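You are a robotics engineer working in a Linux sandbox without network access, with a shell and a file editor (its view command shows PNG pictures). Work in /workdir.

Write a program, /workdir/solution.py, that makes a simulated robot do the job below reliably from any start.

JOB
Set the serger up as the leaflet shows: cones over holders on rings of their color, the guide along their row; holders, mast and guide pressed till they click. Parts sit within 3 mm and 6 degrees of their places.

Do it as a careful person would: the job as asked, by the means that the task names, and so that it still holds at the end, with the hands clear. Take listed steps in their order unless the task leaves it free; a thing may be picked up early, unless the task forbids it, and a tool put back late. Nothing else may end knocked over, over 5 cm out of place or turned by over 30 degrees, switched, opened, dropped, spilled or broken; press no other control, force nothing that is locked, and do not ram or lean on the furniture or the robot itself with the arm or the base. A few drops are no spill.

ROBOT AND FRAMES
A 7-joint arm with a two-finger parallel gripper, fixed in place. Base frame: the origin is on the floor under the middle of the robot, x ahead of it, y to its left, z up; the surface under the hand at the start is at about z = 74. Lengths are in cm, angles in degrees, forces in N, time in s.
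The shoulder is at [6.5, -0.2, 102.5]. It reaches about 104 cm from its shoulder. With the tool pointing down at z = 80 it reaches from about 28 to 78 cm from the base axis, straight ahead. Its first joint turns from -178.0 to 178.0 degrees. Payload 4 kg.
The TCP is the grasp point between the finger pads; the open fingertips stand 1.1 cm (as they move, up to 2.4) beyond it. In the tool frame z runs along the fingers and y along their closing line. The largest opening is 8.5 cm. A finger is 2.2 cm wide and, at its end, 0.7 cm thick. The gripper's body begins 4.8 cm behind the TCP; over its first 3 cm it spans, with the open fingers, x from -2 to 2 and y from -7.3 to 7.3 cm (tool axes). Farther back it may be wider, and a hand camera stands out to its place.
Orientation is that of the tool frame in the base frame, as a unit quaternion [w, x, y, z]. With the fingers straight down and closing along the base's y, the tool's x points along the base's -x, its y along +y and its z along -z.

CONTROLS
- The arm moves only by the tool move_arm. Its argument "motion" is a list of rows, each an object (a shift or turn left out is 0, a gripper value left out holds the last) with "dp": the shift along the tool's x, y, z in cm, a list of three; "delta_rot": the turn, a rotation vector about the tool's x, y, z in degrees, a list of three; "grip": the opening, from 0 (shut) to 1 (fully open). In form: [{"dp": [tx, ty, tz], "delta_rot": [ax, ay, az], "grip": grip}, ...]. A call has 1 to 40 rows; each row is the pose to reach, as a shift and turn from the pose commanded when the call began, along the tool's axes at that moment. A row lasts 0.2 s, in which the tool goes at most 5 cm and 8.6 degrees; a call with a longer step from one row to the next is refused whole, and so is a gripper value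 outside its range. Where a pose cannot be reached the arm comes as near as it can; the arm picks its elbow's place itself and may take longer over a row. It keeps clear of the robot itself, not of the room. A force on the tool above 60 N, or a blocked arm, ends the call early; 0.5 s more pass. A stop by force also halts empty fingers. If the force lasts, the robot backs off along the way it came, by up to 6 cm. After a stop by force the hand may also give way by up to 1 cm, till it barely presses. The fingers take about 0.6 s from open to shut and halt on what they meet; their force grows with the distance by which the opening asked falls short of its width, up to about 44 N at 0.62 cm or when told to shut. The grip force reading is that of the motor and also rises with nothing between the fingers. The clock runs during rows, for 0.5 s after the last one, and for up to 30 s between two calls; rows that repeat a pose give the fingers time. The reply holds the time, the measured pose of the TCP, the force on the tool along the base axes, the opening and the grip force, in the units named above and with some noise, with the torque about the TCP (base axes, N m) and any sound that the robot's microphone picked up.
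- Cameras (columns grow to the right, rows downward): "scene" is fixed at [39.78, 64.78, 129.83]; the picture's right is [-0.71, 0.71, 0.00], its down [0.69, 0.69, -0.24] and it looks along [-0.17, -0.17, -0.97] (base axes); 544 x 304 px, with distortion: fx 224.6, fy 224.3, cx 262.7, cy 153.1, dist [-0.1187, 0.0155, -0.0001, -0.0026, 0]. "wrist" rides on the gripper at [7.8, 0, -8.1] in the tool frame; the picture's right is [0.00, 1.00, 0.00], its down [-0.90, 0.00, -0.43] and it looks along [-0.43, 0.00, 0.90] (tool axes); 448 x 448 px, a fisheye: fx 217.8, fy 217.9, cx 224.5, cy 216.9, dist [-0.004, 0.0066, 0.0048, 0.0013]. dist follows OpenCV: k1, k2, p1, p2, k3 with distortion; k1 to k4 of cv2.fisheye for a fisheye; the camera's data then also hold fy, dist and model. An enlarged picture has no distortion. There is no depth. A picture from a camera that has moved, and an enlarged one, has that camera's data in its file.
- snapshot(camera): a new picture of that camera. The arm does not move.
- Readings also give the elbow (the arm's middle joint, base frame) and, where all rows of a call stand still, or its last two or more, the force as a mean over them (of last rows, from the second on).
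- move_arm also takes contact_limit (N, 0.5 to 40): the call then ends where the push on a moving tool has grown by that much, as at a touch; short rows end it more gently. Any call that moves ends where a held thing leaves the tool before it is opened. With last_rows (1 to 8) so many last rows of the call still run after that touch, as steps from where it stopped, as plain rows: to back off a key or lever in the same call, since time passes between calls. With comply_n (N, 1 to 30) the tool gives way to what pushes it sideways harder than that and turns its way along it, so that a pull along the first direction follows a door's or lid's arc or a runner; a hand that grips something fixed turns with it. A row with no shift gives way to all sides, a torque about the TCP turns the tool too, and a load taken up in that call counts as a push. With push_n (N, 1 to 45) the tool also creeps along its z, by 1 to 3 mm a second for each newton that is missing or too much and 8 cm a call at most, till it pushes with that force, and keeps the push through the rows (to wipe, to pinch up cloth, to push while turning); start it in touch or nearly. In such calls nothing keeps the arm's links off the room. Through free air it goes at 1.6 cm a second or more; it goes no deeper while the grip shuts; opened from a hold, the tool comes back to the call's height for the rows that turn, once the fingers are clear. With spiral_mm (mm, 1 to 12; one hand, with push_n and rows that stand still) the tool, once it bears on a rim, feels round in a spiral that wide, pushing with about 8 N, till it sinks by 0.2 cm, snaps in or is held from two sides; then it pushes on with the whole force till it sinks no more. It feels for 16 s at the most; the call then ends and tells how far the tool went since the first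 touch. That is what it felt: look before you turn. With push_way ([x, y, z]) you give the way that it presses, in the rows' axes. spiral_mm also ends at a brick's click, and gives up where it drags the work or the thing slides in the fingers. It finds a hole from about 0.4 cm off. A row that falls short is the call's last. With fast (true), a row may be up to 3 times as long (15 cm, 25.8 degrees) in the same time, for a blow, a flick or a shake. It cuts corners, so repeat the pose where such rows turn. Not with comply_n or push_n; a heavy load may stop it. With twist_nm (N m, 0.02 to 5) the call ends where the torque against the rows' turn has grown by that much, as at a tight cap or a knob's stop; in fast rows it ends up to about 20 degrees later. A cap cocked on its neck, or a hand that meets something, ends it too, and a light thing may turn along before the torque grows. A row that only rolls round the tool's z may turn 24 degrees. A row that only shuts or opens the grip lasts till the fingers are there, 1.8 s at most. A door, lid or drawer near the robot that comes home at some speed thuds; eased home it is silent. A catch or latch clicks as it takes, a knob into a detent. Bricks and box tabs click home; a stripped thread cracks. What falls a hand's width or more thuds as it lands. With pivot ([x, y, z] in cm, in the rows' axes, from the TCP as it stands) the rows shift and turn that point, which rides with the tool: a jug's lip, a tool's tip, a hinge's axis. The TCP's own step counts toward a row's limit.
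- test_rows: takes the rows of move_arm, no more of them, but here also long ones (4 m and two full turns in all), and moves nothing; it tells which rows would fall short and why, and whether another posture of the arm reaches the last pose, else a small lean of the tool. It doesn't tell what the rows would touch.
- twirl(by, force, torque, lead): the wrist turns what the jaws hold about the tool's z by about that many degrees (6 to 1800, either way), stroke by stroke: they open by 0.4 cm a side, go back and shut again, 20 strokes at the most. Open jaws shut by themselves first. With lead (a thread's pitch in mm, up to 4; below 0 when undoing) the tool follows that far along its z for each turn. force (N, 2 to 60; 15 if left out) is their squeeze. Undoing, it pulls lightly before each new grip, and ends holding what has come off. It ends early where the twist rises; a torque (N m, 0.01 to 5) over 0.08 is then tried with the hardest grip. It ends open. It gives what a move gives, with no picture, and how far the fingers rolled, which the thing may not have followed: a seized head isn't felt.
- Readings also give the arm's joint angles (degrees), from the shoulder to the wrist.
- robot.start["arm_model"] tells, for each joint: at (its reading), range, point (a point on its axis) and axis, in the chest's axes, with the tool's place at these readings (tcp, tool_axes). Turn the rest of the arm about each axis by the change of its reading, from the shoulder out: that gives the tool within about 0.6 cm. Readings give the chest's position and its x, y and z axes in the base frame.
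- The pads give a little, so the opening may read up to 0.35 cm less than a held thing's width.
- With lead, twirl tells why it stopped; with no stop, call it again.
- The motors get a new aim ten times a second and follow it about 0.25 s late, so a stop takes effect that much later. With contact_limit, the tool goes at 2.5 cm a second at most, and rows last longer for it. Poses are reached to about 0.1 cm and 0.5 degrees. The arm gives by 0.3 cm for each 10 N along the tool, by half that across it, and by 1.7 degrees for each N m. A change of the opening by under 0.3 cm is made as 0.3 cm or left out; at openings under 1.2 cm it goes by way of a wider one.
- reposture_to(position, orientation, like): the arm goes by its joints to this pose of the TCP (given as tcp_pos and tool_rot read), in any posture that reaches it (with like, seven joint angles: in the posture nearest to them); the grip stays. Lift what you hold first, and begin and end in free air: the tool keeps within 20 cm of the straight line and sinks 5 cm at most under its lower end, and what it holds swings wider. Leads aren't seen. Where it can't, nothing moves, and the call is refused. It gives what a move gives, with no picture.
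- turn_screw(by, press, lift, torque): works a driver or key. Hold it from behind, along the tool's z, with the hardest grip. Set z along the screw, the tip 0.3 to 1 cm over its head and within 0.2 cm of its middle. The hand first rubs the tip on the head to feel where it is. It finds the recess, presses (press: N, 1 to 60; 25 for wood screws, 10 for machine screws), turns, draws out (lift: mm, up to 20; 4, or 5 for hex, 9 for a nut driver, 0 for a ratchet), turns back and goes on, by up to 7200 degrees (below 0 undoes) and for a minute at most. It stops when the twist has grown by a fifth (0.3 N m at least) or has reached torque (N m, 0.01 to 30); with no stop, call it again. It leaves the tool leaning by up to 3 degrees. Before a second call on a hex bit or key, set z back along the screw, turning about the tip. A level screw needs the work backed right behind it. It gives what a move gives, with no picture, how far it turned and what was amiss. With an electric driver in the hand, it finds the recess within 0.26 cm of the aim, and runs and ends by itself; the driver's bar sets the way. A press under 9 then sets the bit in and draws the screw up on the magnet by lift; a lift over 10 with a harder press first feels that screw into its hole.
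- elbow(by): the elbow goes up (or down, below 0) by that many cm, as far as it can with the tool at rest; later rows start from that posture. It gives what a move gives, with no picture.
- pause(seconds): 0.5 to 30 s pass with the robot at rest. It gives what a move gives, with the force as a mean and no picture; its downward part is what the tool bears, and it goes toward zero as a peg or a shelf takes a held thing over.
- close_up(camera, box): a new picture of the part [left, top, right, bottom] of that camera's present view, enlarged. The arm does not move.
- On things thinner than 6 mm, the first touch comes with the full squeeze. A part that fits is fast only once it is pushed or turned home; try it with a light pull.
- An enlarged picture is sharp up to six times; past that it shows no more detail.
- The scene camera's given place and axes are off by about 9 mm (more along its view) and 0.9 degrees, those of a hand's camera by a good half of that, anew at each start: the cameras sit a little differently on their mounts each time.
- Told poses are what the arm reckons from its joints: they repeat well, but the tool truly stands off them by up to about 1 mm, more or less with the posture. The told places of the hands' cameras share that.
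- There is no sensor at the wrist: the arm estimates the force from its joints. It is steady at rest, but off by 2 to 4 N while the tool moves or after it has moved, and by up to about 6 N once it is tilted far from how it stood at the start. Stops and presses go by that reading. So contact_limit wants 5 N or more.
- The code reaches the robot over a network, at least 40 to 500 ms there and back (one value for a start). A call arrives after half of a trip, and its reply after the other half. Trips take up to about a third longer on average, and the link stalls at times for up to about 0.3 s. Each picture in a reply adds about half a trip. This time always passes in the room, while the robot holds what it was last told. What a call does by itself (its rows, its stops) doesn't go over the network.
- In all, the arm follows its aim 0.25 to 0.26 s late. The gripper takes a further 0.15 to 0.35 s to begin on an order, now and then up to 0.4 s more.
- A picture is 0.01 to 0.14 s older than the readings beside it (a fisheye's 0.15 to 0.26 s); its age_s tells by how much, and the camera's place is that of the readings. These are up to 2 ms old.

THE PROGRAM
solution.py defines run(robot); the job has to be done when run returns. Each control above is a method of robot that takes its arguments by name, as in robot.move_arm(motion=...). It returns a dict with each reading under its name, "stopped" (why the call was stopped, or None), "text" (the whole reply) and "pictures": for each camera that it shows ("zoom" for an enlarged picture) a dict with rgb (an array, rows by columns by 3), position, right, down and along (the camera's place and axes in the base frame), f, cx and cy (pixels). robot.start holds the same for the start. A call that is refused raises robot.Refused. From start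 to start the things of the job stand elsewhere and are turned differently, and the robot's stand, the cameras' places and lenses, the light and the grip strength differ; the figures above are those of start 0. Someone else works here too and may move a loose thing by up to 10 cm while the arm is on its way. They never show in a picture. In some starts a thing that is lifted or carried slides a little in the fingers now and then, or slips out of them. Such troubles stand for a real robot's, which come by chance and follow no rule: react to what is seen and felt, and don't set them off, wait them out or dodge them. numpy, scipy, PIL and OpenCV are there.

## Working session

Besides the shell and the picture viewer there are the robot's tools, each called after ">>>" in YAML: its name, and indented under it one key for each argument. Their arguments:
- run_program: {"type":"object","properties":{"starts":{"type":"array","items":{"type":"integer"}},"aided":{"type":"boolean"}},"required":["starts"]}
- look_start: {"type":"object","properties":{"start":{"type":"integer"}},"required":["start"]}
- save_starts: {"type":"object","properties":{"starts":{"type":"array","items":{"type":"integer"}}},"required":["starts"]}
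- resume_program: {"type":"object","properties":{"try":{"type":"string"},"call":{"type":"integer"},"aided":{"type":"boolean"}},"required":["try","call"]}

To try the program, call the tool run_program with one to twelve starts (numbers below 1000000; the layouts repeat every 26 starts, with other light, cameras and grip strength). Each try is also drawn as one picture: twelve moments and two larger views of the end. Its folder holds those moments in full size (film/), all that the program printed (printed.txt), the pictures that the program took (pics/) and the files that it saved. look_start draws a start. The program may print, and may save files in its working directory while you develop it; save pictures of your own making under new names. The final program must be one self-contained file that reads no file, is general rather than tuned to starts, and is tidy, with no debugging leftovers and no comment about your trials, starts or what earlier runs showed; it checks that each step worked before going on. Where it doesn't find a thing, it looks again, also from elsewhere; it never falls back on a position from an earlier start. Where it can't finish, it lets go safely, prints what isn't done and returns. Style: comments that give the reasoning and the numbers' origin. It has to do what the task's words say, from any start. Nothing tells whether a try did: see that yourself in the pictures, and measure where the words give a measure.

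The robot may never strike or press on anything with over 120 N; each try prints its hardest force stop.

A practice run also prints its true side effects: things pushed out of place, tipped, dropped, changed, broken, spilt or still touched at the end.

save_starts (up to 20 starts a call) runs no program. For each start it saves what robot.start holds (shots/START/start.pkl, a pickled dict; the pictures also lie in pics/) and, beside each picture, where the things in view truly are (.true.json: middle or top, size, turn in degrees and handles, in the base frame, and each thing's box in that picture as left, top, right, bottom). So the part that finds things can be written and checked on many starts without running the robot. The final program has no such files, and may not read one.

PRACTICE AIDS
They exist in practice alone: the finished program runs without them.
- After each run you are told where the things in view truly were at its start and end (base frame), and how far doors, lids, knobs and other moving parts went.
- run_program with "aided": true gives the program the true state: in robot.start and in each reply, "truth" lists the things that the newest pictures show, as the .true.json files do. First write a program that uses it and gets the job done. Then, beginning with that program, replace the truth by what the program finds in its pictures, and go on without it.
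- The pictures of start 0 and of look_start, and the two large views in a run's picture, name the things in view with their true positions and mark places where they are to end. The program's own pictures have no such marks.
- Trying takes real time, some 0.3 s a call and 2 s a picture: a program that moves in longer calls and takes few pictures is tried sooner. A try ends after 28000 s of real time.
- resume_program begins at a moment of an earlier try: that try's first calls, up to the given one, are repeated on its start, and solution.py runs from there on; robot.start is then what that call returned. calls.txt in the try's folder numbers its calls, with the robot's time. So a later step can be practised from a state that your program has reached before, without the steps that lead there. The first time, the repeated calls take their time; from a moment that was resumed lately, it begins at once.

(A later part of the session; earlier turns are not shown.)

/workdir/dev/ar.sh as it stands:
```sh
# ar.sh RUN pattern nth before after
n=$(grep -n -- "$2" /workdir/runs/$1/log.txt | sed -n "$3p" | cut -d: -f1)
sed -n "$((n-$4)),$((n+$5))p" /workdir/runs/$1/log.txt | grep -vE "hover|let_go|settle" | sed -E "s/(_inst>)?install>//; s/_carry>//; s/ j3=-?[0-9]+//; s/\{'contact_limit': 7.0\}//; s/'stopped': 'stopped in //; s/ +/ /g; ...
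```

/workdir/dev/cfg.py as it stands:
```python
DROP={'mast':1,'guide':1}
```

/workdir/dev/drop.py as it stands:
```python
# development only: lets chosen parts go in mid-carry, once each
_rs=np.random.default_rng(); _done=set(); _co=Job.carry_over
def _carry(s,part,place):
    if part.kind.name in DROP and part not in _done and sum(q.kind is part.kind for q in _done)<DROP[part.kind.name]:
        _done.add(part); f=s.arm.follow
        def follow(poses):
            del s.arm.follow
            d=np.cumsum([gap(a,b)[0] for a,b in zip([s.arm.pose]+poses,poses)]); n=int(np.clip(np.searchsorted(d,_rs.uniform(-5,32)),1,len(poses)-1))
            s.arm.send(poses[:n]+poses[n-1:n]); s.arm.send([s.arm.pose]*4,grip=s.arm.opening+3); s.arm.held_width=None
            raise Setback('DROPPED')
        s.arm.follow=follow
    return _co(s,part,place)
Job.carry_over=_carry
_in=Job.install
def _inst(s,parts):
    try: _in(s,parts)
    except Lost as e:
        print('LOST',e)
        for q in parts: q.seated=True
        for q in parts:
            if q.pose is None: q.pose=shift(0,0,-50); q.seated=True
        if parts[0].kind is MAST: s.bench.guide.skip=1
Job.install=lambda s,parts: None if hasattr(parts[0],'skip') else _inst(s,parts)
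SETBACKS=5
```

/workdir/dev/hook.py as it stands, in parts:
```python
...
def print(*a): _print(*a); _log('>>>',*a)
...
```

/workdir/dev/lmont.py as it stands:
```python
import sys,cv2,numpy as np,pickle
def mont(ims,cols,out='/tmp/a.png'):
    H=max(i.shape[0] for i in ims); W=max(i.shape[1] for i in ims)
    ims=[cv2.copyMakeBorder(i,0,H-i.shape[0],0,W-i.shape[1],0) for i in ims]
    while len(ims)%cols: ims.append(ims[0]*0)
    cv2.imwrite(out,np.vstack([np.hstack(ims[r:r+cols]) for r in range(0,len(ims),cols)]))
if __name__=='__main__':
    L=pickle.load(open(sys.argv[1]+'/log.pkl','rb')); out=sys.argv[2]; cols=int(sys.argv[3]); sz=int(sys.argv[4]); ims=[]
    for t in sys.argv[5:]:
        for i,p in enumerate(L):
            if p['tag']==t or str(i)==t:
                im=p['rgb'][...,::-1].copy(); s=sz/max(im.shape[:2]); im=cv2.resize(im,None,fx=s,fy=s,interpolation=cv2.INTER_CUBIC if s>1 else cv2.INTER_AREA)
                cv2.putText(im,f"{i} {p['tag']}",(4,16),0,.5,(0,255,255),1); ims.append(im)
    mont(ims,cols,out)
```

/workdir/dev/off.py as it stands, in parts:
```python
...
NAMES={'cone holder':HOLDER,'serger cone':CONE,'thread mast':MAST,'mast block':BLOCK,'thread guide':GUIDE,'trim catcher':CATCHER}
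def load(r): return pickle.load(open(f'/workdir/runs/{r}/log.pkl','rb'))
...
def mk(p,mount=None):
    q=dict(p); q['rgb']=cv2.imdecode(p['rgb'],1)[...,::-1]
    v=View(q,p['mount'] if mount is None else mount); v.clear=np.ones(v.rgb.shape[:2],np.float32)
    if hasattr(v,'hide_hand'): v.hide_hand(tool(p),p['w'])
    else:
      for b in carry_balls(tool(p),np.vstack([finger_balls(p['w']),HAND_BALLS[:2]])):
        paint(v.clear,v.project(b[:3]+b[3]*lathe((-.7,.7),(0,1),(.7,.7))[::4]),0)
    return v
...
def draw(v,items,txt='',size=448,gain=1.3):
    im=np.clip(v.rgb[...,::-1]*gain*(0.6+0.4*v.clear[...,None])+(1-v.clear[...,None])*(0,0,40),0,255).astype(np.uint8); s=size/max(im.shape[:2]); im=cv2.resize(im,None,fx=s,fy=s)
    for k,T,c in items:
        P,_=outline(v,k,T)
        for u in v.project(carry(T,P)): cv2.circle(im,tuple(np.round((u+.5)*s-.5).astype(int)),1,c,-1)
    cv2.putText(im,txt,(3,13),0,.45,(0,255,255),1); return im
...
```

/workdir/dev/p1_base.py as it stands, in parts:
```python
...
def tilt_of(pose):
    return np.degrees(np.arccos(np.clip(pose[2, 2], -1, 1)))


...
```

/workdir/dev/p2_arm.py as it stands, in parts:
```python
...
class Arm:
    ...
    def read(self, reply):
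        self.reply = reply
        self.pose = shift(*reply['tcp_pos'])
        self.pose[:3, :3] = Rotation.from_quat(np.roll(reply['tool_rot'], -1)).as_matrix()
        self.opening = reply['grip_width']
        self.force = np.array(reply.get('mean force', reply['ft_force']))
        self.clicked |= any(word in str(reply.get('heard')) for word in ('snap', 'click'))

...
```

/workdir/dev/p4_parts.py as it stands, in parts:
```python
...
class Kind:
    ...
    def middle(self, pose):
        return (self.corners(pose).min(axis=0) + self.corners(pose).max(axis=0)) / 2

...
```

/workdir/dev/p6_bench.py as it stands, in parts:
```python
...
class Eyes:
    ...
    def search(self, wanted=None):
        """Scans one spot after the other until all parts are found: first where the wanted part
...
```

View /tmp/a.png

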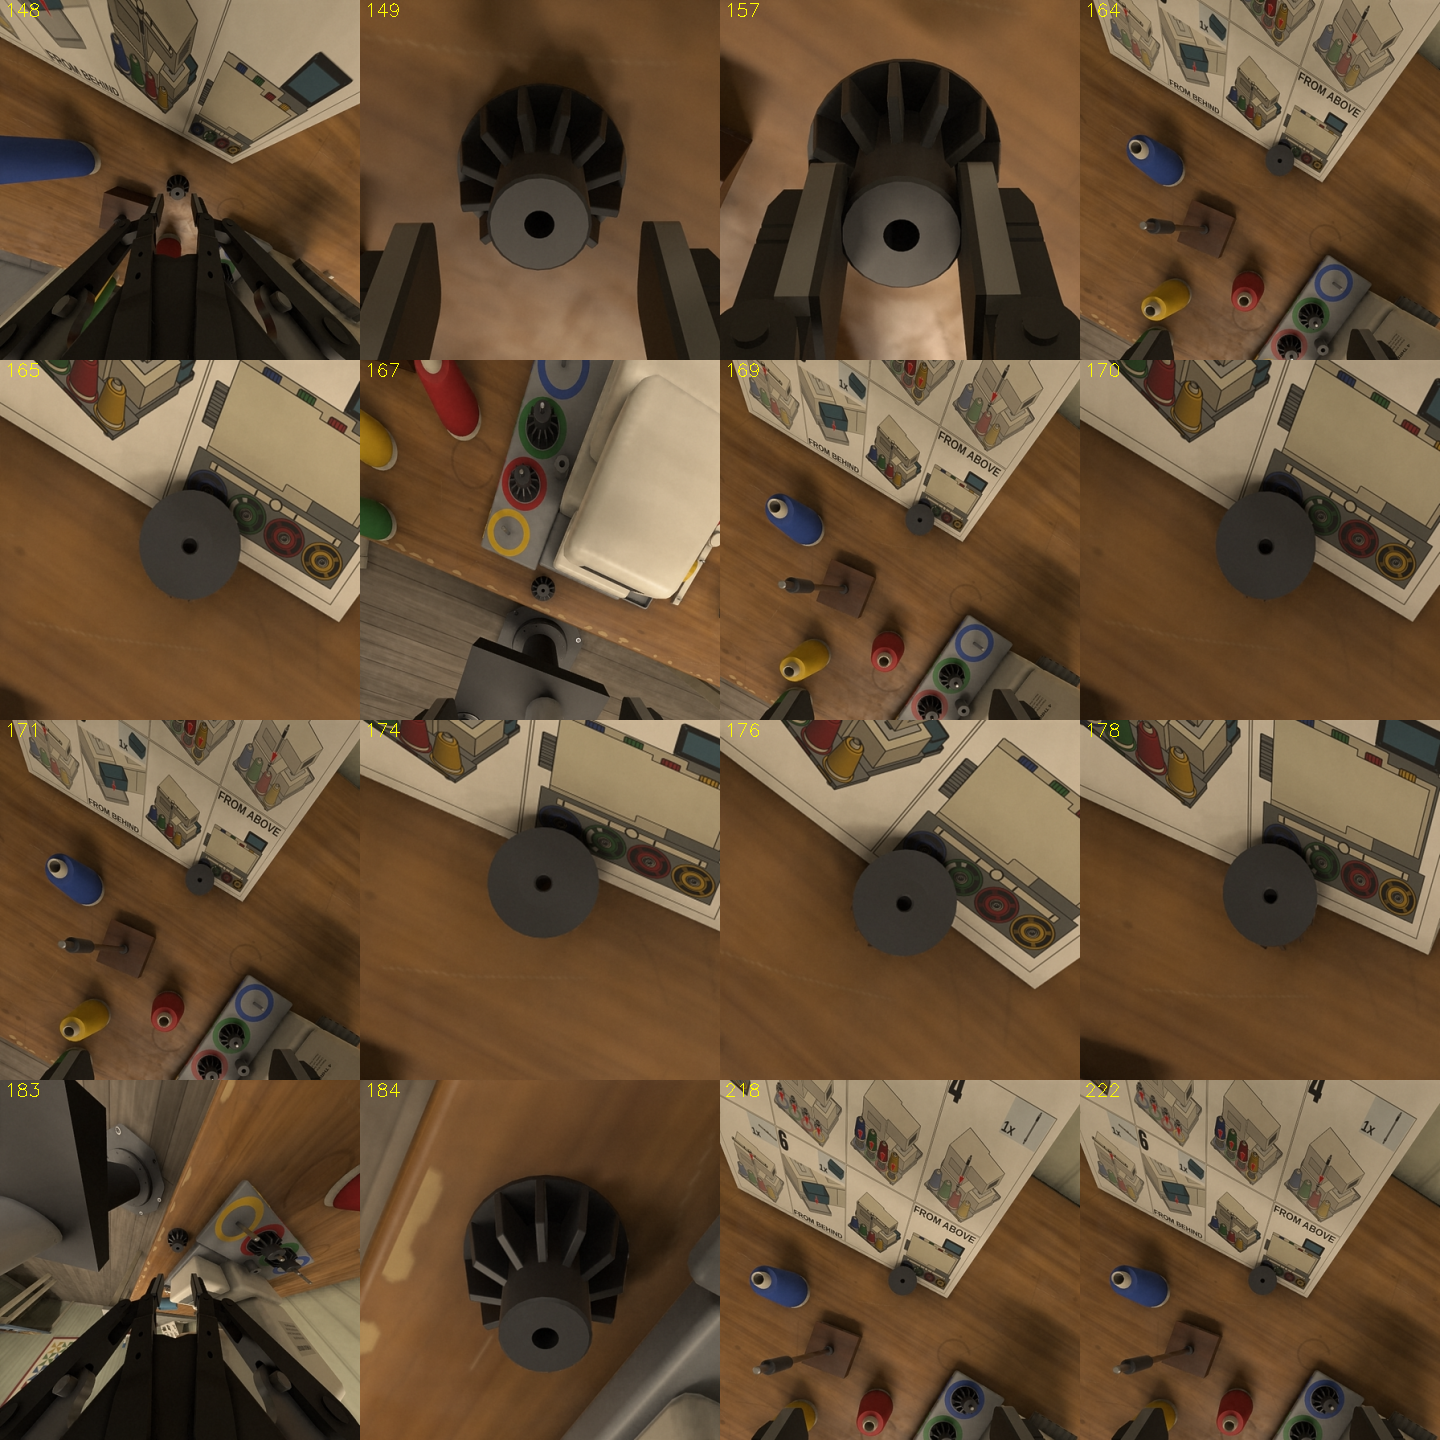

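```bash
cd /workdir && echo "DROP={'holder':3,'cone':3,'trim catcher':1}" > dev/cfg.py && sed -i 's/^SETBACKS=5/SETBACKS=9/' dev/drop.py && sh dev/mk.sh p6_bench.py p7_job.py hook.py cfg.py drop.py && cat dev/p5_fit.py | sed -n '1,175p' | grep -n "def \|^[A-Z]"
```

```text
5:def hulls(view, kind, pose):
14:def silhouette(view, kind, pose):
21:def outline(view, kind, pose):
41:def edge_profiles(view, pixels, normals, reach):
53:def edge_votes(view, kind, poses, moves):
71:def fit_outline(views, kind, pose, play, frame=None):
80:    def posed(move):
101:PAINTS = {
115:def colour_layers(view, cast, colour, clutter=0.5):
121:    def mask(name):
131:def match_silhouette(view, layers, kind, pose, reach):
156:def sightings(view, layers, kind, stances, middle, radius):
158:    def best_at(spot, reach):
```

>>> run_program:
  starts: [0,1,2,3,4,5,6,7,8,9]
  aided: true

```text
start 0: the program ran to its end; ended at 2828 s after 1160 calls; force stops 0; side effects: none; picture: runs/036_start0/film.png
truly, at the start (base frame, cm): serger cone middle [9.2, 78.3, 79.6], turned 28.0 degrees; serger cone middle [10.4, 64.3, 79.6], turned -37.0 degrees; serger cone middle [11.0, 46.4, 79.6], turned 48.0 degrees; serger cone middle [17.5, 55.6, 79.6], turned 43.0 degrees; trim catcher middle [65.6, 27.8, 76.5], turned 20.0 degrees; cone holder middle [-1.7, 66.0, 76.0], turned 37.0 degrees; cone holder middle [21.8, 45.1, 76.0], turned -30.0 degrees; cone holder middle [52.5, 58.2, 76.0], turned -32.0 degrees; cone holder middle [30.1, 53.3, 76.0], turned -51.0 degrees; thread mast middle [24.8, 69.8, 87.0], turned -48.0 degrees; thread guide middle [69.1, 8.8, 75.2], turned 33.0 degrees; mast block middle [24.8, 69.8, 75.7], turned -48.0 degrees
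truly, at the end (base frame, cm): serger cone middle [27.4, 36.0, 82.8], turned -35.0 degrees; serger cone middle [21.0, 50.3, 76.5], turned 76.0 degrees; serger cone middle [28.2, 48.3, 81.2], turned 37.0 degrees; serger cone middle [20.7, 58.8, 76.5], turned -95.0 degrees; trim catcher middle [48.9, 19.3, 77.5], turned 44.0 degrees; cone holder middle [43.6, 52.1, 79.2], turned -11.0 degrees; cone holder middle [38.3, 46.7, 79.2], turned 16.0 degrees; cone holder middle [32.9, 41.4, 79.2], turned -139.0 degrees; thread mast middle [49.3, 53.0, 77.4], turned -93.0 degrees; thread guide middle [69.1, 8.8, 75.2], turned 33.0 degrees; mast block middle [24.7, 70.1, 75.7], turned -50.0 degrees
holder: DROPPED
holder: it slipped out of the fingers
holder: DROPPED
holder: DROPPED
blue cone: DROPPED
green cone: DROPPED
red cone: DROPPED
LOST the green cone is nowhere to be seen
mast: it slipped out of the fingers
mast: things are no longer where they were
mast: it has not clicked
mast: things are no longer where they were
mast: there is no room for the hand
mast: there is no room for the hand
mast: there is no room for the hand
mast: there is no room for the hand
mast: there is no room for the hand
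mast: there is no room for the hand
LOST the mast could not be seated
trim catcher: DROPPED
Not in place: guide

start 1: the program ran to its end; ended at 984 s after 576 calls; force stops 0; side effects: none; picture: runs/036_start1/film.png
truly, at the start (base frame, cm): serger cone middle [40.2, 24.3, 79.6], turned -55.0 degrees; serger cone middle [67.7, 36.5, 79.6], turned 62.0 degrees; serger cone middle [42.0, 43.1, 79.6], turned 38.0 degrees; serger cone middle [54.4, 36.4, 79.6], turned -39.0 degrees; trim catcher middle [53.2, -51.1, 76.5], turned 37.0 degrees; cone holder middle [46.1, 9.8, 76.0], turned 124.0 degrees; cone holder middle [51.5, 20.1, 76.0], turned -15.0 degrees; cone holder middle [61.0, 11.2, 76.0], turned 38.0 degrees; cone holder middle [71.3, 9.5, 76.0], turned -147.0 degrees; thread mast middle [63.1, 24.5, 87.0], turned -95.0 degrees; thread guide middle [50.3, -34.9, 75.2], turned 0.0 degrees
truly, at the end (base frame, cm): serger cone middle [44.9, 1.0, 82.8], turned -84.0 degrees; serger cone middle [52.5, 1.0, 82.8], turned 5.0 degrees; serger cone middle [60.1, 1.1, 82.8], turned 10.0 degrees; serger cone middle [67.7, 1.0, 82.8], turned -56.0 degrees; trim catcher middle [48.5, -44.5, 76.5], turned -8.0 degrees; cone holder middle [50.9, 7.8, 75.9], turned 84.0 degrees; thread mast middle [56.3, -3.7, 89.8], turned -31.0 degrees; thread guide middle [56.3, -3.7, 101.5], turned -1.0 degrees; mast block middle [63.1, 24.5, 75.7], turned -95.0 degrees
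holder: DROPPED
holder: DROPPED
holder: DROPPED
holder: there is no room for the hand
holder: there is no room for the hand
holder: there is no room for the hand
holder: there is no room for the hand
holder: there is no room for the hand
holder: there is no room for the hand
holder: there is no room for the hand
LOST the holder could not be seated
blue cone: DROPPED
green cone: DROPPED
red cone: DROPPED
trim catcher: DROPPED
trim catcher: there is no room for the hand
trim catcher: there is no room for the hand
trim catcher: there is no room for the hand
trim catcher: there is no room for the hand
trim catcher: there is no room for the hand
trim catcher: there is no room for the hand
trim catcher: there is no room for the hand
trim catcher: there is no room for the hand
trim catcher: there is no room for the hand
LOST the trim catcher could not be seated
The serger is set up.

start 2: the program ran to its end; ended at 1078 s after 616 calls; force stops 0; side effects: none; picture: runs/036_start2/film.png
truly, at the start (base frame, cm): serger cone middle [91.6, 5.5, 79.6], turned 178.0 degrees; serger cone middle [70.9, 14.0, 79.6], turned 119.0 degrees; serger cone middle [57.8, 1.4, 79.6], turned -35.0 degrees; serger cone middle [79.7, 8.7, 79.6], turned -149.0 degrees; trim catcher middle [39.1, -53.5, 76.5], turned -152.0 degrees; cone holder middle [53.3, -7.7, 76.0], turned 77.0 degrees; cone holder middle [58.0, 13.4, 76.0], turned 146.0 degrees; cone holder middle [62.4, -13.6, 76.0], turned 91.0 degrees; cone holder middle [78.2, -8.7, 76.0], turned 119.0 degrees; thread mast middle [73.8, -0.2, 87.0], turned -136.0 degrees; thread guide middle [45.0, -45.3, 75.2], turned 142.0 degrees
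truly, at the end (base frame, cm): serger cone middle [46.6, -10.0, 82.8], turned 103.0 degrees; serger cone middle [52.1, -15.4, 82.8], turned 71.0 degrees; serger cone middle [57.3, -20.8, 82.8], turned -3.0 degrees; serger cone middle [62.7, -26.0, 82.8], turned 106.0 degrees; trim catcher middle [35.7, -49.3, 76.5], turned 164.0 degrees; thread mast middle [51.3, -21.2, 89.8], turned -90.0 degrees; thread guide middle [51.3, -21.2, 101.5], turned 135.0 degrees; mast block middle [73.8, -0.2, 75.7], turned -136.0 degrees
holder: DROPPED
holder: DROPPED
holder: DROPPED
blue cone: it slipped out of the fingers
green cone: DROPPED
red cone: DROPPED
yellow cone: DROPPED
trim catcher: DROPPED
trim catcher: there is no room for the hand
trim catcher: there is no room for the hand
trim catcher: there is no room for the hand
trim catcher: there is no room for the hand
trim catcher: there is no room for the hand
trim catcher: there is no room for the hand
trim catcher: there is no room for the hand
trim catcher: there is no room for the hand
trim catcher: there is no room for the hand
LOST the trim catcher could not be seated
The serger is set up.

start 3: the program ran to its end; ended at 2546 s after 1176 calls; force stops 0; side effects: none; picture: runs/036_start3/film.png
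truly, at the start (base frame, cm): serger cone middle [11.8, 41.6, 79.6], turned -103.0 degrees; serger cone middle [6.1, 78.9, 79.6], turned 1.0 degrees; serger cone middle [26.4, 62.2, 79.6], turned 120.0 degrees; serger cone middle [0.1, 69.7, 79.6], turned 33.0 degrees; trim catcher middle [70.3, 19.2, 76.5], turned -90.0 degrees; cone holder middle [6.1, 56.0, 76.0], turned -24.0 degrees; cone holder middle [0.5, 50.2, 76.0], turned 27.0 degrees; cone holder middle [-10.8, 68.6, 76.0], turned 121.0 degrees; cone holder middle [17.4, 52.1, 76.0], turned -33.0 degrees; thread mast middle [15.0, 69.5, 87.0], turned -35.0 degrees; thread guide middle [54.1, 21.2, 75.2], turned -137.0 degrees
truly, at the end (base frame, cm): serger cone middle [20.6, 36.0, 82.8], turned -103.0 degrees; serger cone middle [25.9, 41.3, 82.8], turned -14.0 degrees; serger cone middle [31.2, 46.8, 83.7], turned -124.0 degrees; serger cone middle [36.6, 52.1, 82.8], turned -73.0 degrees; trim catcher middle [41.8, 19.4, 77.5], turned 46.0 degrees; cone holder middle [36.6, 52.1, 79.2], turned 91.0 degrees; thread mast middle [31.8, 40.7, 89.8], turned 30.0 degrees; thread guide middle [31.8, 40.7, 101.5], turned 45.0 degrees; mast block middle [15.0, 69.5, 75.7], turned -35.0 degrees
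holder: DROPPED
holder: DROPPED
holder: DROPPED
holder: the hand met something on its way down
holder: things are no longer where they were
LOST the holder is nowhere to be seen
blue cone: DROPPED
green cone: DROPPED
red cone: DROPPED
green cone: it does not sit true
green cone: it does not sit true
green cone: it does not sit true
green cone: it does not sit true
green cone: it does not sit true
LOST the green cone could not be seated
trim catcher: DROPPED
The serger is set up.

start 4: the program ran to its end; ended at 1149 s after 611 calls; force stops 0; side effects: none; picture: runs/036_start4/film.png
truly, at the start (base frame, cm): serger cone middle [48.6, 46.4, 79.6], turned 168.0 degrees; serger cone middle [36.1, 51.3, 79.6], turned 159.0 degrees; serger cone middle [35.7, 40.9, 79.6], turned 62.0 degrees; serger cone middle [64.4, 52.9, 79.6], turned 177.0 degrees; trim catcher middle [46.4, -22.1, 76.5], turned 130.0 degrees; cone holder middle [51.5, 25.5, 76.0], turned 139.0 degrees; cone holder middle [38.3, 24.4, 76.0], turned -15.0 degrees; cone holder middle [53.6, 37.1, 76.0], turned -96.0 degrees; cone holder middle [66.5, 30.0, 76.0], turned -108.0 degrees; thread mast middle [64.1, 41.7, 87.0], turned -96.0 degrees; thread guide middle [62.5, -22.2, 75.2], turned 112.0 degrees
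truly, at the end (base frame, cm): serger cone middle [39.9, 16.0, 82.8], turned 152.0 degrees; serger cone middle [47.5, 16.1, 82.8], turned 142.0 degrees; serger cone middle [55.1, 16.1, 82.8], turned 68.0 degrees; serger cone middle [64.5, 59.9, 76.5], turned 32.0 degrees; trim catcher middle [37.3, -19.8, 76.5], turned 176.0 degrees; cone holder middle [62.7, 16.0, 79.2], turned -76.0 degrees; cone holder middle [41.9, 35.8, 76.0], turned -125.0 degrees; thread mast middle [51.3, 11.3, 89.8], turned -30.0 degrees; thread guide middle [51.3, 11.3, 101.5], turned -180.0 degrees; mast block middle [64.1, 41.7, 75.7], turned -96.0 degrees
holder: DROPPED
holder: DROPPED
holder: DROPPED
holder: things are no longer where they were
holder: there is no room for the hand
holder: there is no room for the hand
holder: there is no room for the hand
holder: there is no room for the hand
holder: there is no room for the hand
holder: there is no room for the hand
LOST the holder could not be seated
blue cone: DROPPED
green cone: DROPPED
red cone: DROPPED
blue cone: there is no room for the hand
blue cone: there is no room for the hand
blue cone: there is no room for the hand
blue cone: there is no room for the hand
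blue cone: there is no room for the hand
blue cone: there is no room for the hand
blue cone: there is no room for the hand
LOST the blue cone could not be seated
trim catcher: DROPPED
trim catcher: there is no room for the hand
trim catcher: there is no room for the hand
trim catcher: there is no room for the hand
trim catcher: there is no room for the hand
trim catcher: there is no room for the hand
trim catcher: there is no room for the hand
trim catcher: there is no room for the hand
trim catcher: there is no room for the hand
trim catcher: there is no room for the hand
LOST the trim catcher could not be seated
The serger is set up.

start 5: the program ran to its end; ended at 1122 s after 569 calls; force stops 0; side effects: none; picture: runs/036_start5/film.png
truly, at the start (base frame, cm): serger cone middle [43.6, 45.7, 79.6], turned -133.0 degrees; serger cone middle [52.9, 34.1, 79.6], turned -110.0 degrees; serger cone middle [32.6, 43.9, 79.6], turned 130.0 degrees; serger cone middle [63.6, 58.3, 79.6], turned 103.0 degrees; trim catcher middle [47.6, -24.3, 76.5], turned -144.0 degrees; cone holder middle [43.3, 35.8, 76.0], turned 160.0 degrees; cone holder middle [30.1, 16.4, 76.0], turned -26.0 degrees; cone holder middle [52.2, 60.8, 76.0], turned 129.0 degrees; cone holder middle [67.8, 39.9, 76.0], turned 42.0 degrees; thread mast middle [58.2, 46.4, 87.0], turned -81.0 degrees; thread guide middle [53.7, -13.6, 75.2], turned 2.0 degrees
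truly, at the end (base frame, cm): serger cone middle [39.9, 21.0, 82.8], turned -148.0 degrees; serger cone middle [47.6, 21.1, 82.8], turned 147.0 degrees; serger cone middle [55.2, 21.1, 82.8], turned 138.0 degrees; serger cone middle [62.7, 21.1, 82.8], turned 88.0 degrees; trim catcher middle [43.3, -5.8, 77.5], turned -179.0 degrees; thread mast middle [51.3, 16.3, 89.8], turned -30.0 degrees; thread guide middle [51.3, 16.3, 101.5], turned 179.0 degrees; mast block middle [58.2, 46.4, 75.7], turned -81.0 degrees
holder: DROPPED
holder: DROPPED
holder: DROPPED
blue cone: DROPPED
green cone: DROPPED
red cone: DROPPED
trim catcher: DROPPED
The serger is set up.

start 6: the program ran to its end; ended at 1204 s after 682 calls; force stops 0; side effects: none; picture: runs/036_start6/film.png
truly, at the start (base frame, cm): serger cone middle [42.4, 58.8, 79.6], turned 34.0 degrees; serger cone middle [42.4, 26.6, 79.6], turned 116.0 degrees; serger cone middle [66.6, 45.1, 79.6], turned 15.0 degrees; serger cone middle [42.8, 48.5, 79.6], turned 131.0 degrees; trim catcher middle [40.0, -32.1, 76.5], turned 33.0 degrees; cone holder middle [54.7, 23.2, 76.0], turned -121.0 degrees; cone holder middle [32.8, 40.2, 76.0], turned -151.0 degrees; cone holder middle [66.8, 26.0, 76.0], turned -98.0 degrees; cone holder middle [63.7, 36.3, 76.0], turned 170.0 degrees; thread mast middle [51.4, 37.0, 87.0], turned -90.0 degrees; thread guide middle [65.2, -20.2, 75.2], turned 1.0 degrees; mast block middle [51.4, 37.0, 75.7], turned -90.0 degrees
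truly, at the end (base frame, cm): serger cone middle [40.0, 16.0, 82.8], turned 3.0 degrees; serger cone middle [47.5, 16.0, 82.8], turned -8.0 degrees; serger cone middle [55.2, 16.0, 82.8], turned -35.0 degrees; serger cone middle [62.8, 16.0, 82.8], turned 149.0 degrees; trim catcher middle [43.3, -10.8, 77.5], turned -179.0 degrees; thread mast middle [51.3, 11.3, 89.8], turned -42.0 degrees; thread guide middle [51.3, 11.3, 101.5], turned -180.0 degrees; mast block middle [51.5, 37.1, 75.7], turned -88.0 degrees
holder: DROPPED
holder: DROPPED
holder: DROPPED
blue cone: DROPPED
green cone: DROPPED
red cone: DROPPED
trim catcher: DROPPED
The serger is set up.

start 7: the program ran to its end; ended at 1237 s after 614 calls; force stops 0; side effects: none; picture: runs/036_start7/film.png
truly, at the start (base frame, cm): serger cone middle [58.0, 53.4, 79.6], turned -15.0 degrees; serger cone middle [34.2, 44.9, 79.6], turned -23.0 degrees; serger cone middle [48.1, 43.3, 79.6], turned 94.0 degrees; serger cone middle [40.9, 35.0, 79.6], turned 2.0 degrees; trim catcher middle [38.8, -32.2, 76.5], turned -129.0 degrees; cone holder middle [33.9, 23.7, 76.0], turned 129.0 degrees; cone holder middle [47.4, 26.6, 76.0], turned 9.0 degrees; cone holder middle [51.0, 18.1, 76.0], turned 3.0 degrees; cone holder middle [60.3, 19.4, 76.0], turned 37.0 degrees; thread mast middle [57.9, 32.2, 87.0], turned -67.0 degrees; thread guide middle [49.6, -21.5, 75.2], turned 12.0 degrees; mast block middle [57.9, 32.2, 75.7], turned -67.0 degrees
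truly, at the end (base frame, cm): serger cone middle [39.9, 11.1, 82.8], turned -44.0 degrees; serger cone middle [47.5, 11.0, 82.8], turned 153.0 degrees; serger cone middle [55.1, 11.1, 82.8], turned 32.0 degrees; serger cone middle [62.7, 11.1, 82.8], turned 11.0 degrees; trim catcher middle [43.4, -15.8, 77.5], turned -179.0 degrees; thread mast middle [51.3, 6.3, 89.8], turned -15.0 degrees; thread guide middle [51.3, 6.3, 101.5], turned 0.0 degrees; mast block middle [57.9, 32.2, 75.7], turned -67.0 degrees
holder: DROPPED
holder: DROPPED
holder: DROPPED
blue cone: DROPPED
green cone: DROPPED
red cone: DROPPED
trim catcher: DROPPED
The serger is set up.

start 8: the program ran to its end; ended at 1084 s after 675 calls; force stops 0; side effects: none; picture: runs/036_start8/film.png
truly, at the start (base frame, cm): serger cone middle [62.7, -1.6, 79.6], turned -129.0 degrees; serger cone middle [86.6, -6.1, 79.6], turned -140.0 degrees; serger cone middle [65.2, -18.7, 79.6], turned -168.0 degrees; serger cone middle [77.6, 3.4, 79.6], turned -34.0 degrees; trim catcher middle [25.1, -59.2, 76.5], turned 39.0 degrees; cone holder middle [71.0, 12.2, 76.0], turned 2.0 degrees; cone holder middle [55.2, -10.5, 76.0], turned -140.0 degrees; cone holder middle [70.2, -27.1, 76.0], turned -67.0 degrees; cone holder middle [72.1, -6.8, 76.0], turned -41.0 degrees; thread mast middle [82.7, -15.1, 87.0], turned -133.0 degrees; thread guide middle [31.0, -50.2, 75.2], turned 142.0 degrees
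truly, at the end (base frame, cm): serger cone middle [46.6, -16.9, 82.8], turned -144.0 degrees; serger cone middle [52.0, -22.1, 82.8], turned 95.0 degrees; serger cone middle [57.3, -27.6, 82.8], turned -116.0 degrees; serger cone middle [62.8, -32.9, 82.8], turned 113.0 degrees; trim catcher middle [30.2, -38.4, 77.5], turned -46.0 degrees; thread mast middle [51.3, -28.3, 89.8], turned 120.0 degrees; thread guide middle [51.3, -28.3, 101.5], turned -44.0 degrees; mast block middle [82.7, -15.1, 75.7], turned -133.0 degrees
holder: DROPPED
holder: DROPPED
holder: things are no longer where they were
holder: DROPPED
blue cone: DROPPED
green cone: DROPPED
red cone: DROPPED
trim catcher: DROPPED
The serger is set up.

start 9: the program ran to its end; ended at 1246 s after 754 calls; force stops 0; side effects: none; picture: runs/036_start9/film.png
truly, at the start (base frame, cm): serger cone middle [61.6, 58.8, 79.6], turned 109.0 degrees; serger cone middle [52.4, 33.9, 79.6], turned -90.0 degrees; serger cone middle [48.3, 45.6, 79.6], turned -62.0 degrees; serger cone middle [46.0, 56.0, 79.6], turned 108.0 degrees; trim catcher middle [56.3, -34.5, 76.5], turned -66.0 degrees; cone holder middle [37.5, 27.0, 76.0], turned 48.0 degrees; cone holder middle [71.0, 25.9, 76.0], turned -106.0 degrees; cone holder middle [46.9, 23.0, 76.0], turned -2.0 degrees; cone holder middle [60.7, 29.0, 76.0], turned 95.0 degrees; thread mast middle [59.9, 44.3, 87.0], turned -53.0 degrees
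truly, at the end (base frame, cm): serger cone middle [39.9, 16.1, 82.8], turned 65.0 degrees; serger cone middle [47.4, 16.0, 82.8], turned -147.0 degrees; serger cone middle [55.0, 16.0, 82.8], turned -95.0 degrees; serger cone middle [62.6, 16.1, 82.8], turned 94.0 degrees; trim catcher middle [43.5, -10.7, 77.5], turned 1.0 degrees; thread mast middle [51.3, 11.3, 89.8], turned 0.0 degrees; thread guide middle [51.3, 11.3, 101.5], turned -179.0 degrees; mast block middle [59.9, 44.3, 75.7], turned -53.0 degrees
holder: DROPPED
holder: DROPPED
holder: DROPPED
holder: the hand met something on its way down
blue cone: DROPPED
green cone: DROPPED
red cone: DROPPED
trim catcher: DROPPED
The serger is set up.
```

```bash
cd /workdir/dev && cat > t19.py <<'E'
# t19.py RUNNO : the picture before each LOST, with true tilts
import sys,glob,re
exec(open('/workdir/dev/off.py').read())
ims=[]
for d in sorted(glob.glob(f'/workdir/runs/{sys.argv[1]}_*')):
    r=d.split('/')[-1]; L=None; last=None; firstafter={}
    for line in open(d+'/log.txt'):
        m=re.search(r' pic (\d+) (.*)',line)
        if m and 'overview' in m[2]: last=int(m[1])
        if 'LOST' in line or 'Stopped:' in line:
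            L=L or load(r); p=L[last]; nm=[k for k in NAMES if NAMES[k].name in line][0]; k=NAMES[nm]
            print(r,last,line.strip())
            print('   true',[(np.round(t['centre'],1).tolist(),t['tilt']) for t in p['truth'] if t['name']==nm])
            print('   mine',[(c,None if T is None else (k.middle(T).round(1).tolist(),round(tilt_of(T)))) for a,c,T,s in p['parts'] if a==k.name and not s])
            ims.append(draw(mk(p),[(k,T,(0,255,0)) for a,c,T,s in p['parts'] if a==k.name and T is not None and not s],r+' '+k.name,400))
mont(ims,3,'/tmp/a.png')
E
python t19.py 036
```

```text
036_start0 470 >>> LOST the green cone is nowhere to be seen
   true [([27.4, 36.0, 82.8], 0), ([21.0, 50.3, 76.5], 96), ([28.2, 48.3, 81.2], 32), ([20.8, 58.9, 76.5], 96)]
   mine [('red', ([21.7, 49.4, 77.2], 95)), ('green', None), ('blue', ([20.6, 58.9, 77.2], 92))]
036_start0 518 >>> LOST the mast could not be seated
   true [([49.3, 53.0, 77.4], 105)]
   mine [('steel', ([48.8, 53.3, 74.8], 90))]
036_start1 89 >>> LOST the holder could not be seated
   true [([67.7, 1.0, 79.2], 0), ([60.1, 1.0, 79.2], 0), ([50.9, 7.8, 75.9], 99), ([44.9, 1.0, 79.2], 0)]
   mine [('black', ([51.0, 8.2, 76.4], 102))]
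036_start1 202 >>> LOST the trim catcher could not be seated
   true [([48.5, -44.5, 76.5], 88)]
   mine [('teal', ([48.6, -44.5, 76.6], 88))]
036_start2 218 >>> LOST the trim catcher could not be seated
   true [([35.7, -49.3, 76.5], 88)]
   mine [('teal', ([35.7, -49.3, 76.6], 88))]
036_start3 285 >>> LOST the holder is nowhere to be seen
   true [([20.4, 36.0, 79.2], 0), ([25.8, 41.4, 79.2], 0), ([36.6, 52.1, 79.2], 1), ([31.1, 46.7, 81.7], 1)]
   mine [('black', None)]
036_start3 423 >>> LOST the green cone could not be seated
   true [([20.6, 36.0, 82.8], 0), ([25.9, 41.3, 82.8], 0), ([31.2, 46.8, 83.7], 0), ([36.6, 52.1, 82.8], 0)]
   mine [('green', ([31.2, 46.8, 83.6], 0))]
036_start4 106 >>> LOST the holder could not be seated
   true [([55.1, 16.0, 79.2], 0), ([62.7, 16.0, 79.2], 0), ([40.1, 38.6, 76.9], 66), ([39.9, 16.0, 79.2], 0)]
   mine [('black', ([40.8, 37.9, 77.3], 90))]
036_start4 175 >>> LOST the blue cone could not be seated
   true [([39.9, 16.0, 82.8], 0), ([47.5, 16.1, 82.8], 0), ([55.1, 16.1, 82.8], 0), ([64.5, 59.9, 76.5], 96)]
   mine [('blue', ([65.3, 59.2, 77.2], 91))]
036_start4 223 >>> LOST the trim catcher could not be seated
   true [([37.3, -19.8, 76.5], 88)]
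   mine [('teal', ([37.3, -19.9, 76.6], 88))]
```

View /tmp/a.png

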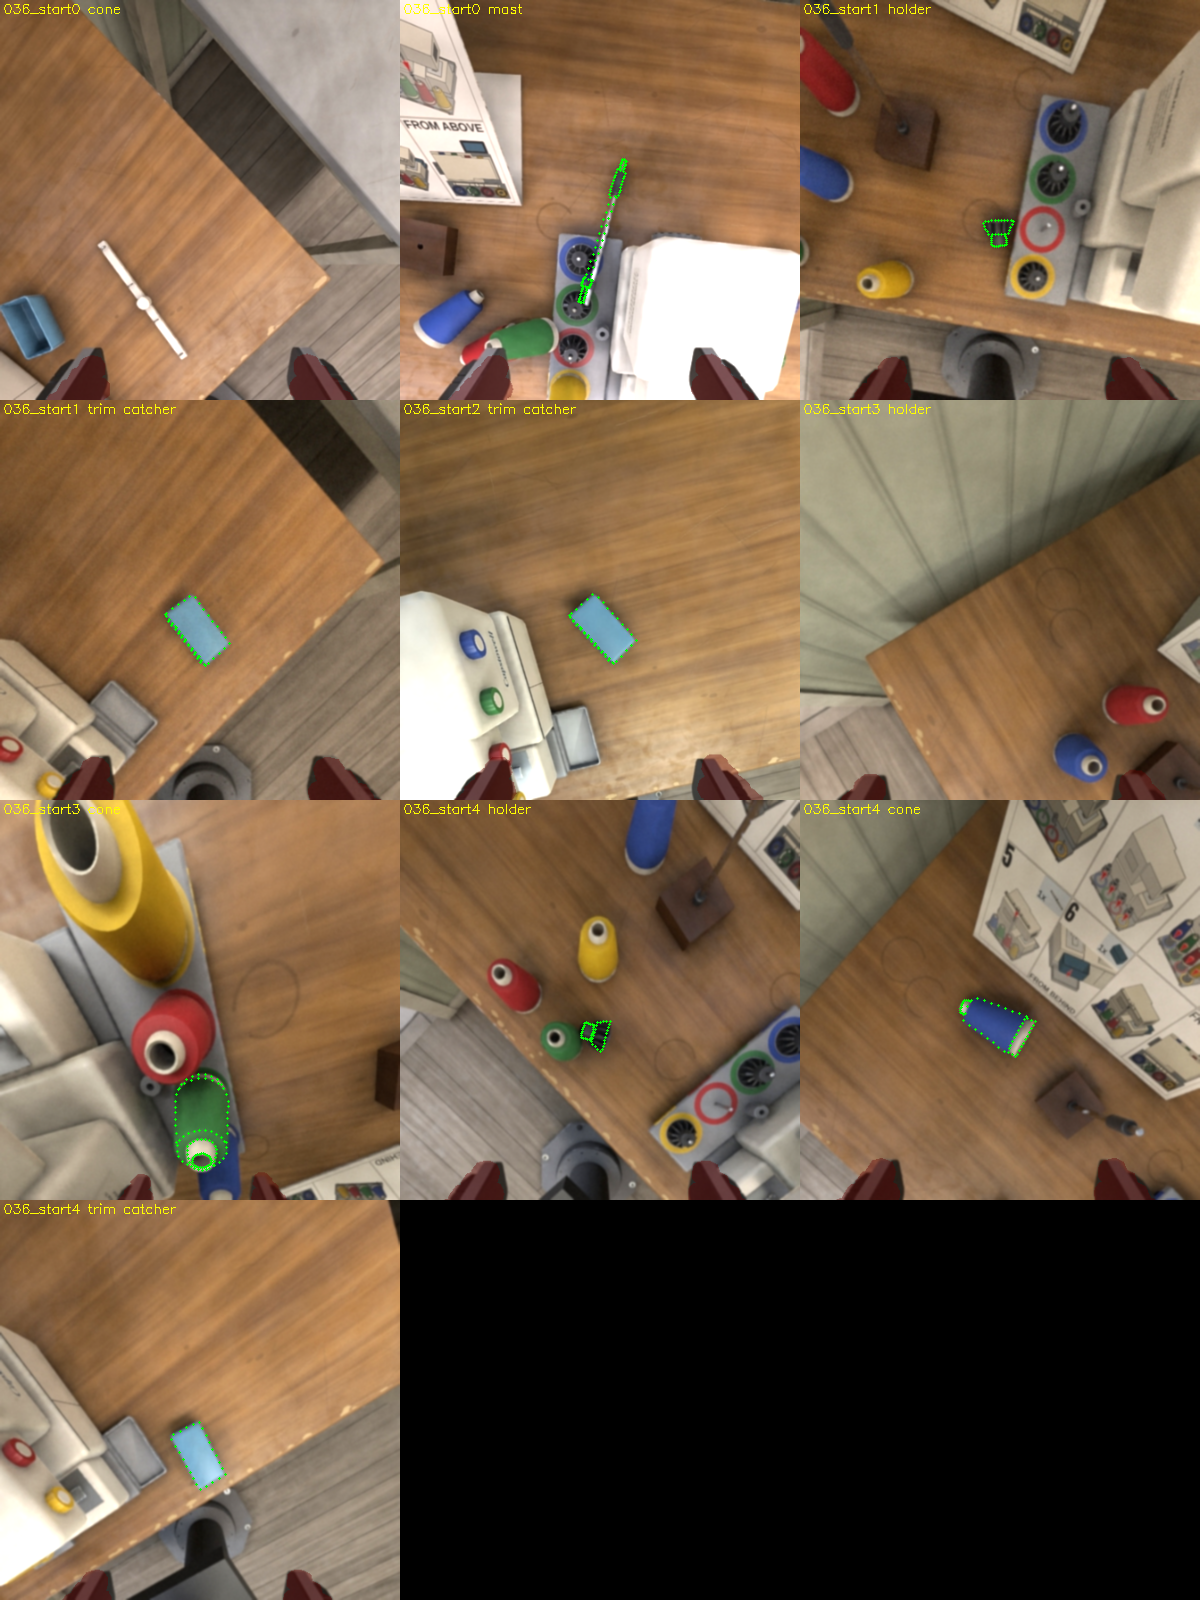

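```bash
cd /workdir && sh dev/ar.sh 036_start3 "hand met" 1 22 3 | cut -c1-140; echo ------; sh dev/ar.sh 036_start0 "has not clicked" 1 48 1 | cut -c1-150
```

```text
 #289 seat>lower>feel p[36.5,51.96,84.49] a[89.5,0.7,-0.4] F[-0.7,-1.8,-1.4] w2.4 f43 {row 3: TOUCH'}
 #290 seat>press>push p[36.5,52.02,83.75] a[89.5,0.8,-0.5] F[-3.7,-8.4,17.8] w2.4 f43 {'push_n': 18} 
 #291 seat>press>push p[36.5,52.07,82.14] a[89.5,1.1,-0.6] F[-4.1,-5.2,21.1] w2.4 f43 {'push_n': 30} {'heard': 'snap'}
 #292 seat>press>push p[36.52,52.06,82.1] a[89.5,1.0,-0.3] F[-2.5,1.6,1.0] w2.4 f43 {'push_n': 2} 
 #295 pic 130 fit holder 0.74 at [11.47 0.04 3.21] tilt 0.4 truth off [-0.07 -0.06 0.01] tilt 1
 miss holder [0.03 -0.06 0.01] 0.4
 #298 pic 131 #299 pick>grip p[26.37,37.9,110.96] a[61.6,14.8,-0.0] F[-0.9,-1.4,0.9] w3.96 f0 
 #300 pick p[32.55,47.65,91.74] a[27.0,-20.4,-13.8] F[-1.7,-1.2,-1.3] w3.96 f0 
 #301 pic 132 #302 pic 133 fit holder 0.38 at [2.41 1.2 6.53] tilt 115.5 truth off [-0.25 0.45 -2.03] tilt 1
 #303 pick>feel p[34.2,50.51,86.78] a[21.5,-20.8,-13.8] F[-2.2,-1.7,-0.9] w3.96 f0 
 #304 pic 134 #305 pic 135 fit holder 0.38 at [1.87 0.55 6.53] tilt 115.5 truth off [-0.13 -0.56 -2.03] tilt 1
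 #306 pick>feel p[33.29,48.01,82.27] a[16.8,-20.6,-13.3] F[-0.2,0.3,0.2] w4.0 f2 {row 13: TOUCH'}
>>> holder: the hand met something on its way down
------
 fit mast 0.64 at [5.75 6.29 0.77] tilt 88.9 truth off [0.13 -0.19 0.21] tilt 90
 #1025 pick>grip p[17.25,40.29,111.1] a[74.5,14.8,0.1] F[-0.2,1.3,-0.4] w3.2 f0 
 #1026 pick p[14.81,64.33,87.54] a[-35.4,26.8,15.3] F[-2.9,1.0,0.4] w3.2 f0 
 #1027 pick p[14.11,66.84,84.85] a[-47.0,27.6,16.5] F[-2.2,0.6,0.8] w3.2 f0 
 #1028 pic 491 #1029 pic 492 fit mast 0.63 at [5.87 6.33 0.7] tilt 88.9 truth off [0.07 -0.23 0.14] tilt 90
 #1030 pick>feel p[17.03,65.94,79.8] a[-46.6,28.1,16.5] F[-2.5,0.6,1.0] w3.2 f0 
 #1031 pic 493 #1032 pic 494 fit mast 0.76 at [5.87 6.21 0.7] tilt 88.9 truth off [0.27 -0.17 0.14] tilt 90
 #1033 pick>feel p[19.06,65.7,77.02] a[-47.5,27.7,16.9] F[-3.3,0.9,2.3] w3.2 f0 
 #1034 pick>grip p[19.07,65.68,77.02] a[-47.6,27.8,16.9] F[-2.8,0.9,2.0] w1.48 f44 
 #1035 pick>go p[19.02,65.69,83.0] a[-47.6,27.7,16.8] F[-1.8,0.6,-0.5] w1.48 f44 
 #1036 pic 495 #1037 pic 496 fit mast 0.64 at [5.85 6.08 6.76] tilt 88.8 truth off [0.16 -0.46 0.31] tilt 90
 fit mast 0.63 at [5.88 6. 6.65] tilt 88.1 truth off [0.22 -0.52 0.35] tilt 90
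 fit mast 0.65 at [5.96 5.85 6.35] tilt 85.8 truth off [0.3 -0.72 0.55] tilt 90
 #1038 seat>carry_over p[22.89,52.57,112.14] a[16.3,-0.9,11.4] F[-0.9,1.8,-0.4] w1.48 f44 
 #1039 seat>carry_over p[16.02,23.26,112.11] a[67.9,-23.7,6.7] F[-0.6,0.7,0.8] w1.48 f44 
 #1040 seat>carry_over p[29.14,41.12,112.06] a[129.3,-25.9,0.7] F[-2.7,0.3,0.3] w1.48 f44 
 #1041 seat>carry_over p[37.11,41.35,104.8] a[148.9,-59.7,-0.6] F[-2.9,0.9,0.6] w1.48 f44 
 #1042 pic 497 #1043 pic 498 fit mast 0.68 at [-0.09 -4.65 9.74] tilt 0.3 truth off [-0.25 0.27 -0.46] tilt 2
 fit mast 0.80 at [0.05 -5.02 9.53] tilt 3.3 truth off [-0.57 0.36 -0.69] tilt 2
 fit mast 0.81 at [0.07 -5.03 9.51] tilt 3.5 truth off [-0.61 0.35 -0.71] tilt 2
 #1044 pic 499 fit socket 0.84 at [-0.02 -4.62 3.6] tilt 0.0 
 #1045 seat>enter>go p[38.0,41.24,102.14] a[149.5,-56.4,1.0] F[-3.3,0.7,1.1] w1.48 f44 
 #1046 seat>enter>feel p[38.03,41.25,100.9] a[149.5,-56.4,1.0] F[-4.0,0.5,5.7] w1.48 f44 
 #1047 pic 500 #1048 pic 501 fit mast 0.66 at [-0.05 -4.61 5.54] tilt 0.2 truth off [-0.62 0.37 -0.66] tilt 5
 fit mast 0.72 at [-0.06 -4.55 5.54] tilt 1.1 truth off [-0.5 0.28 -0.66] tilt 5
 fit mast 0.74 at [-0.05 -4.55 5.54] tilt 1.3 truth off [-0.48 0.25 -0.66] tilt 5
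 #1049 seat>lower>feel p[38.07,41.21,100.89] a[149.6,-56.5,1.2] F[-4.3,1.1,1.8] w1.48 f44 {row 3: TOUCH'}
 #1050 seat>press>push p[38.1,41.25,100.85] a[149.0,-57.2,0.5] F[-3.5,-0.4,17.5] w1.48 f44 {'push_n': 18} 
 #1051 seat>press>push p[38.29,41.22,100.8] a[147.8,-58.0,-0.6] F[-2.3,-0.6,29.9] w1.48 f44 {'push_n': 30} 
 #1052 seat>press>push p[38.26,41.19,99.71] a[147.6,-58.4,-0.8] F[-1.0,-1.0,33.6] w1.48 f44 {'push_n': 40} 
 #1053 seat>press>push p[37.64,41.34,96.71] a[150.5,-57.0,2.1] F[-3.4,1.2,2.2] w0.0 f34 {'push_n': 45} {row 6: the held thing left the tool'}
 #1054 seat>press p[37.64,41.34,96.5] a[150.3,-56.9,1.9] F[-3.5,1.1,2.7] w0.0 f34 
 #1055 seat>press>push p[37.64,41.34,96.59] a[150.3,-56.9,1.9] F[-3.4,1.2,2.5] w0.0 f35 {'push_n': 2} 
 #1058 pic 502 fit mast 0.62 at [-0.18 -4.42 2.72] tilt 0.2 truth off [-10.76 -12.2 11.52] tilt 105
>>> mast: it has not clicked
```

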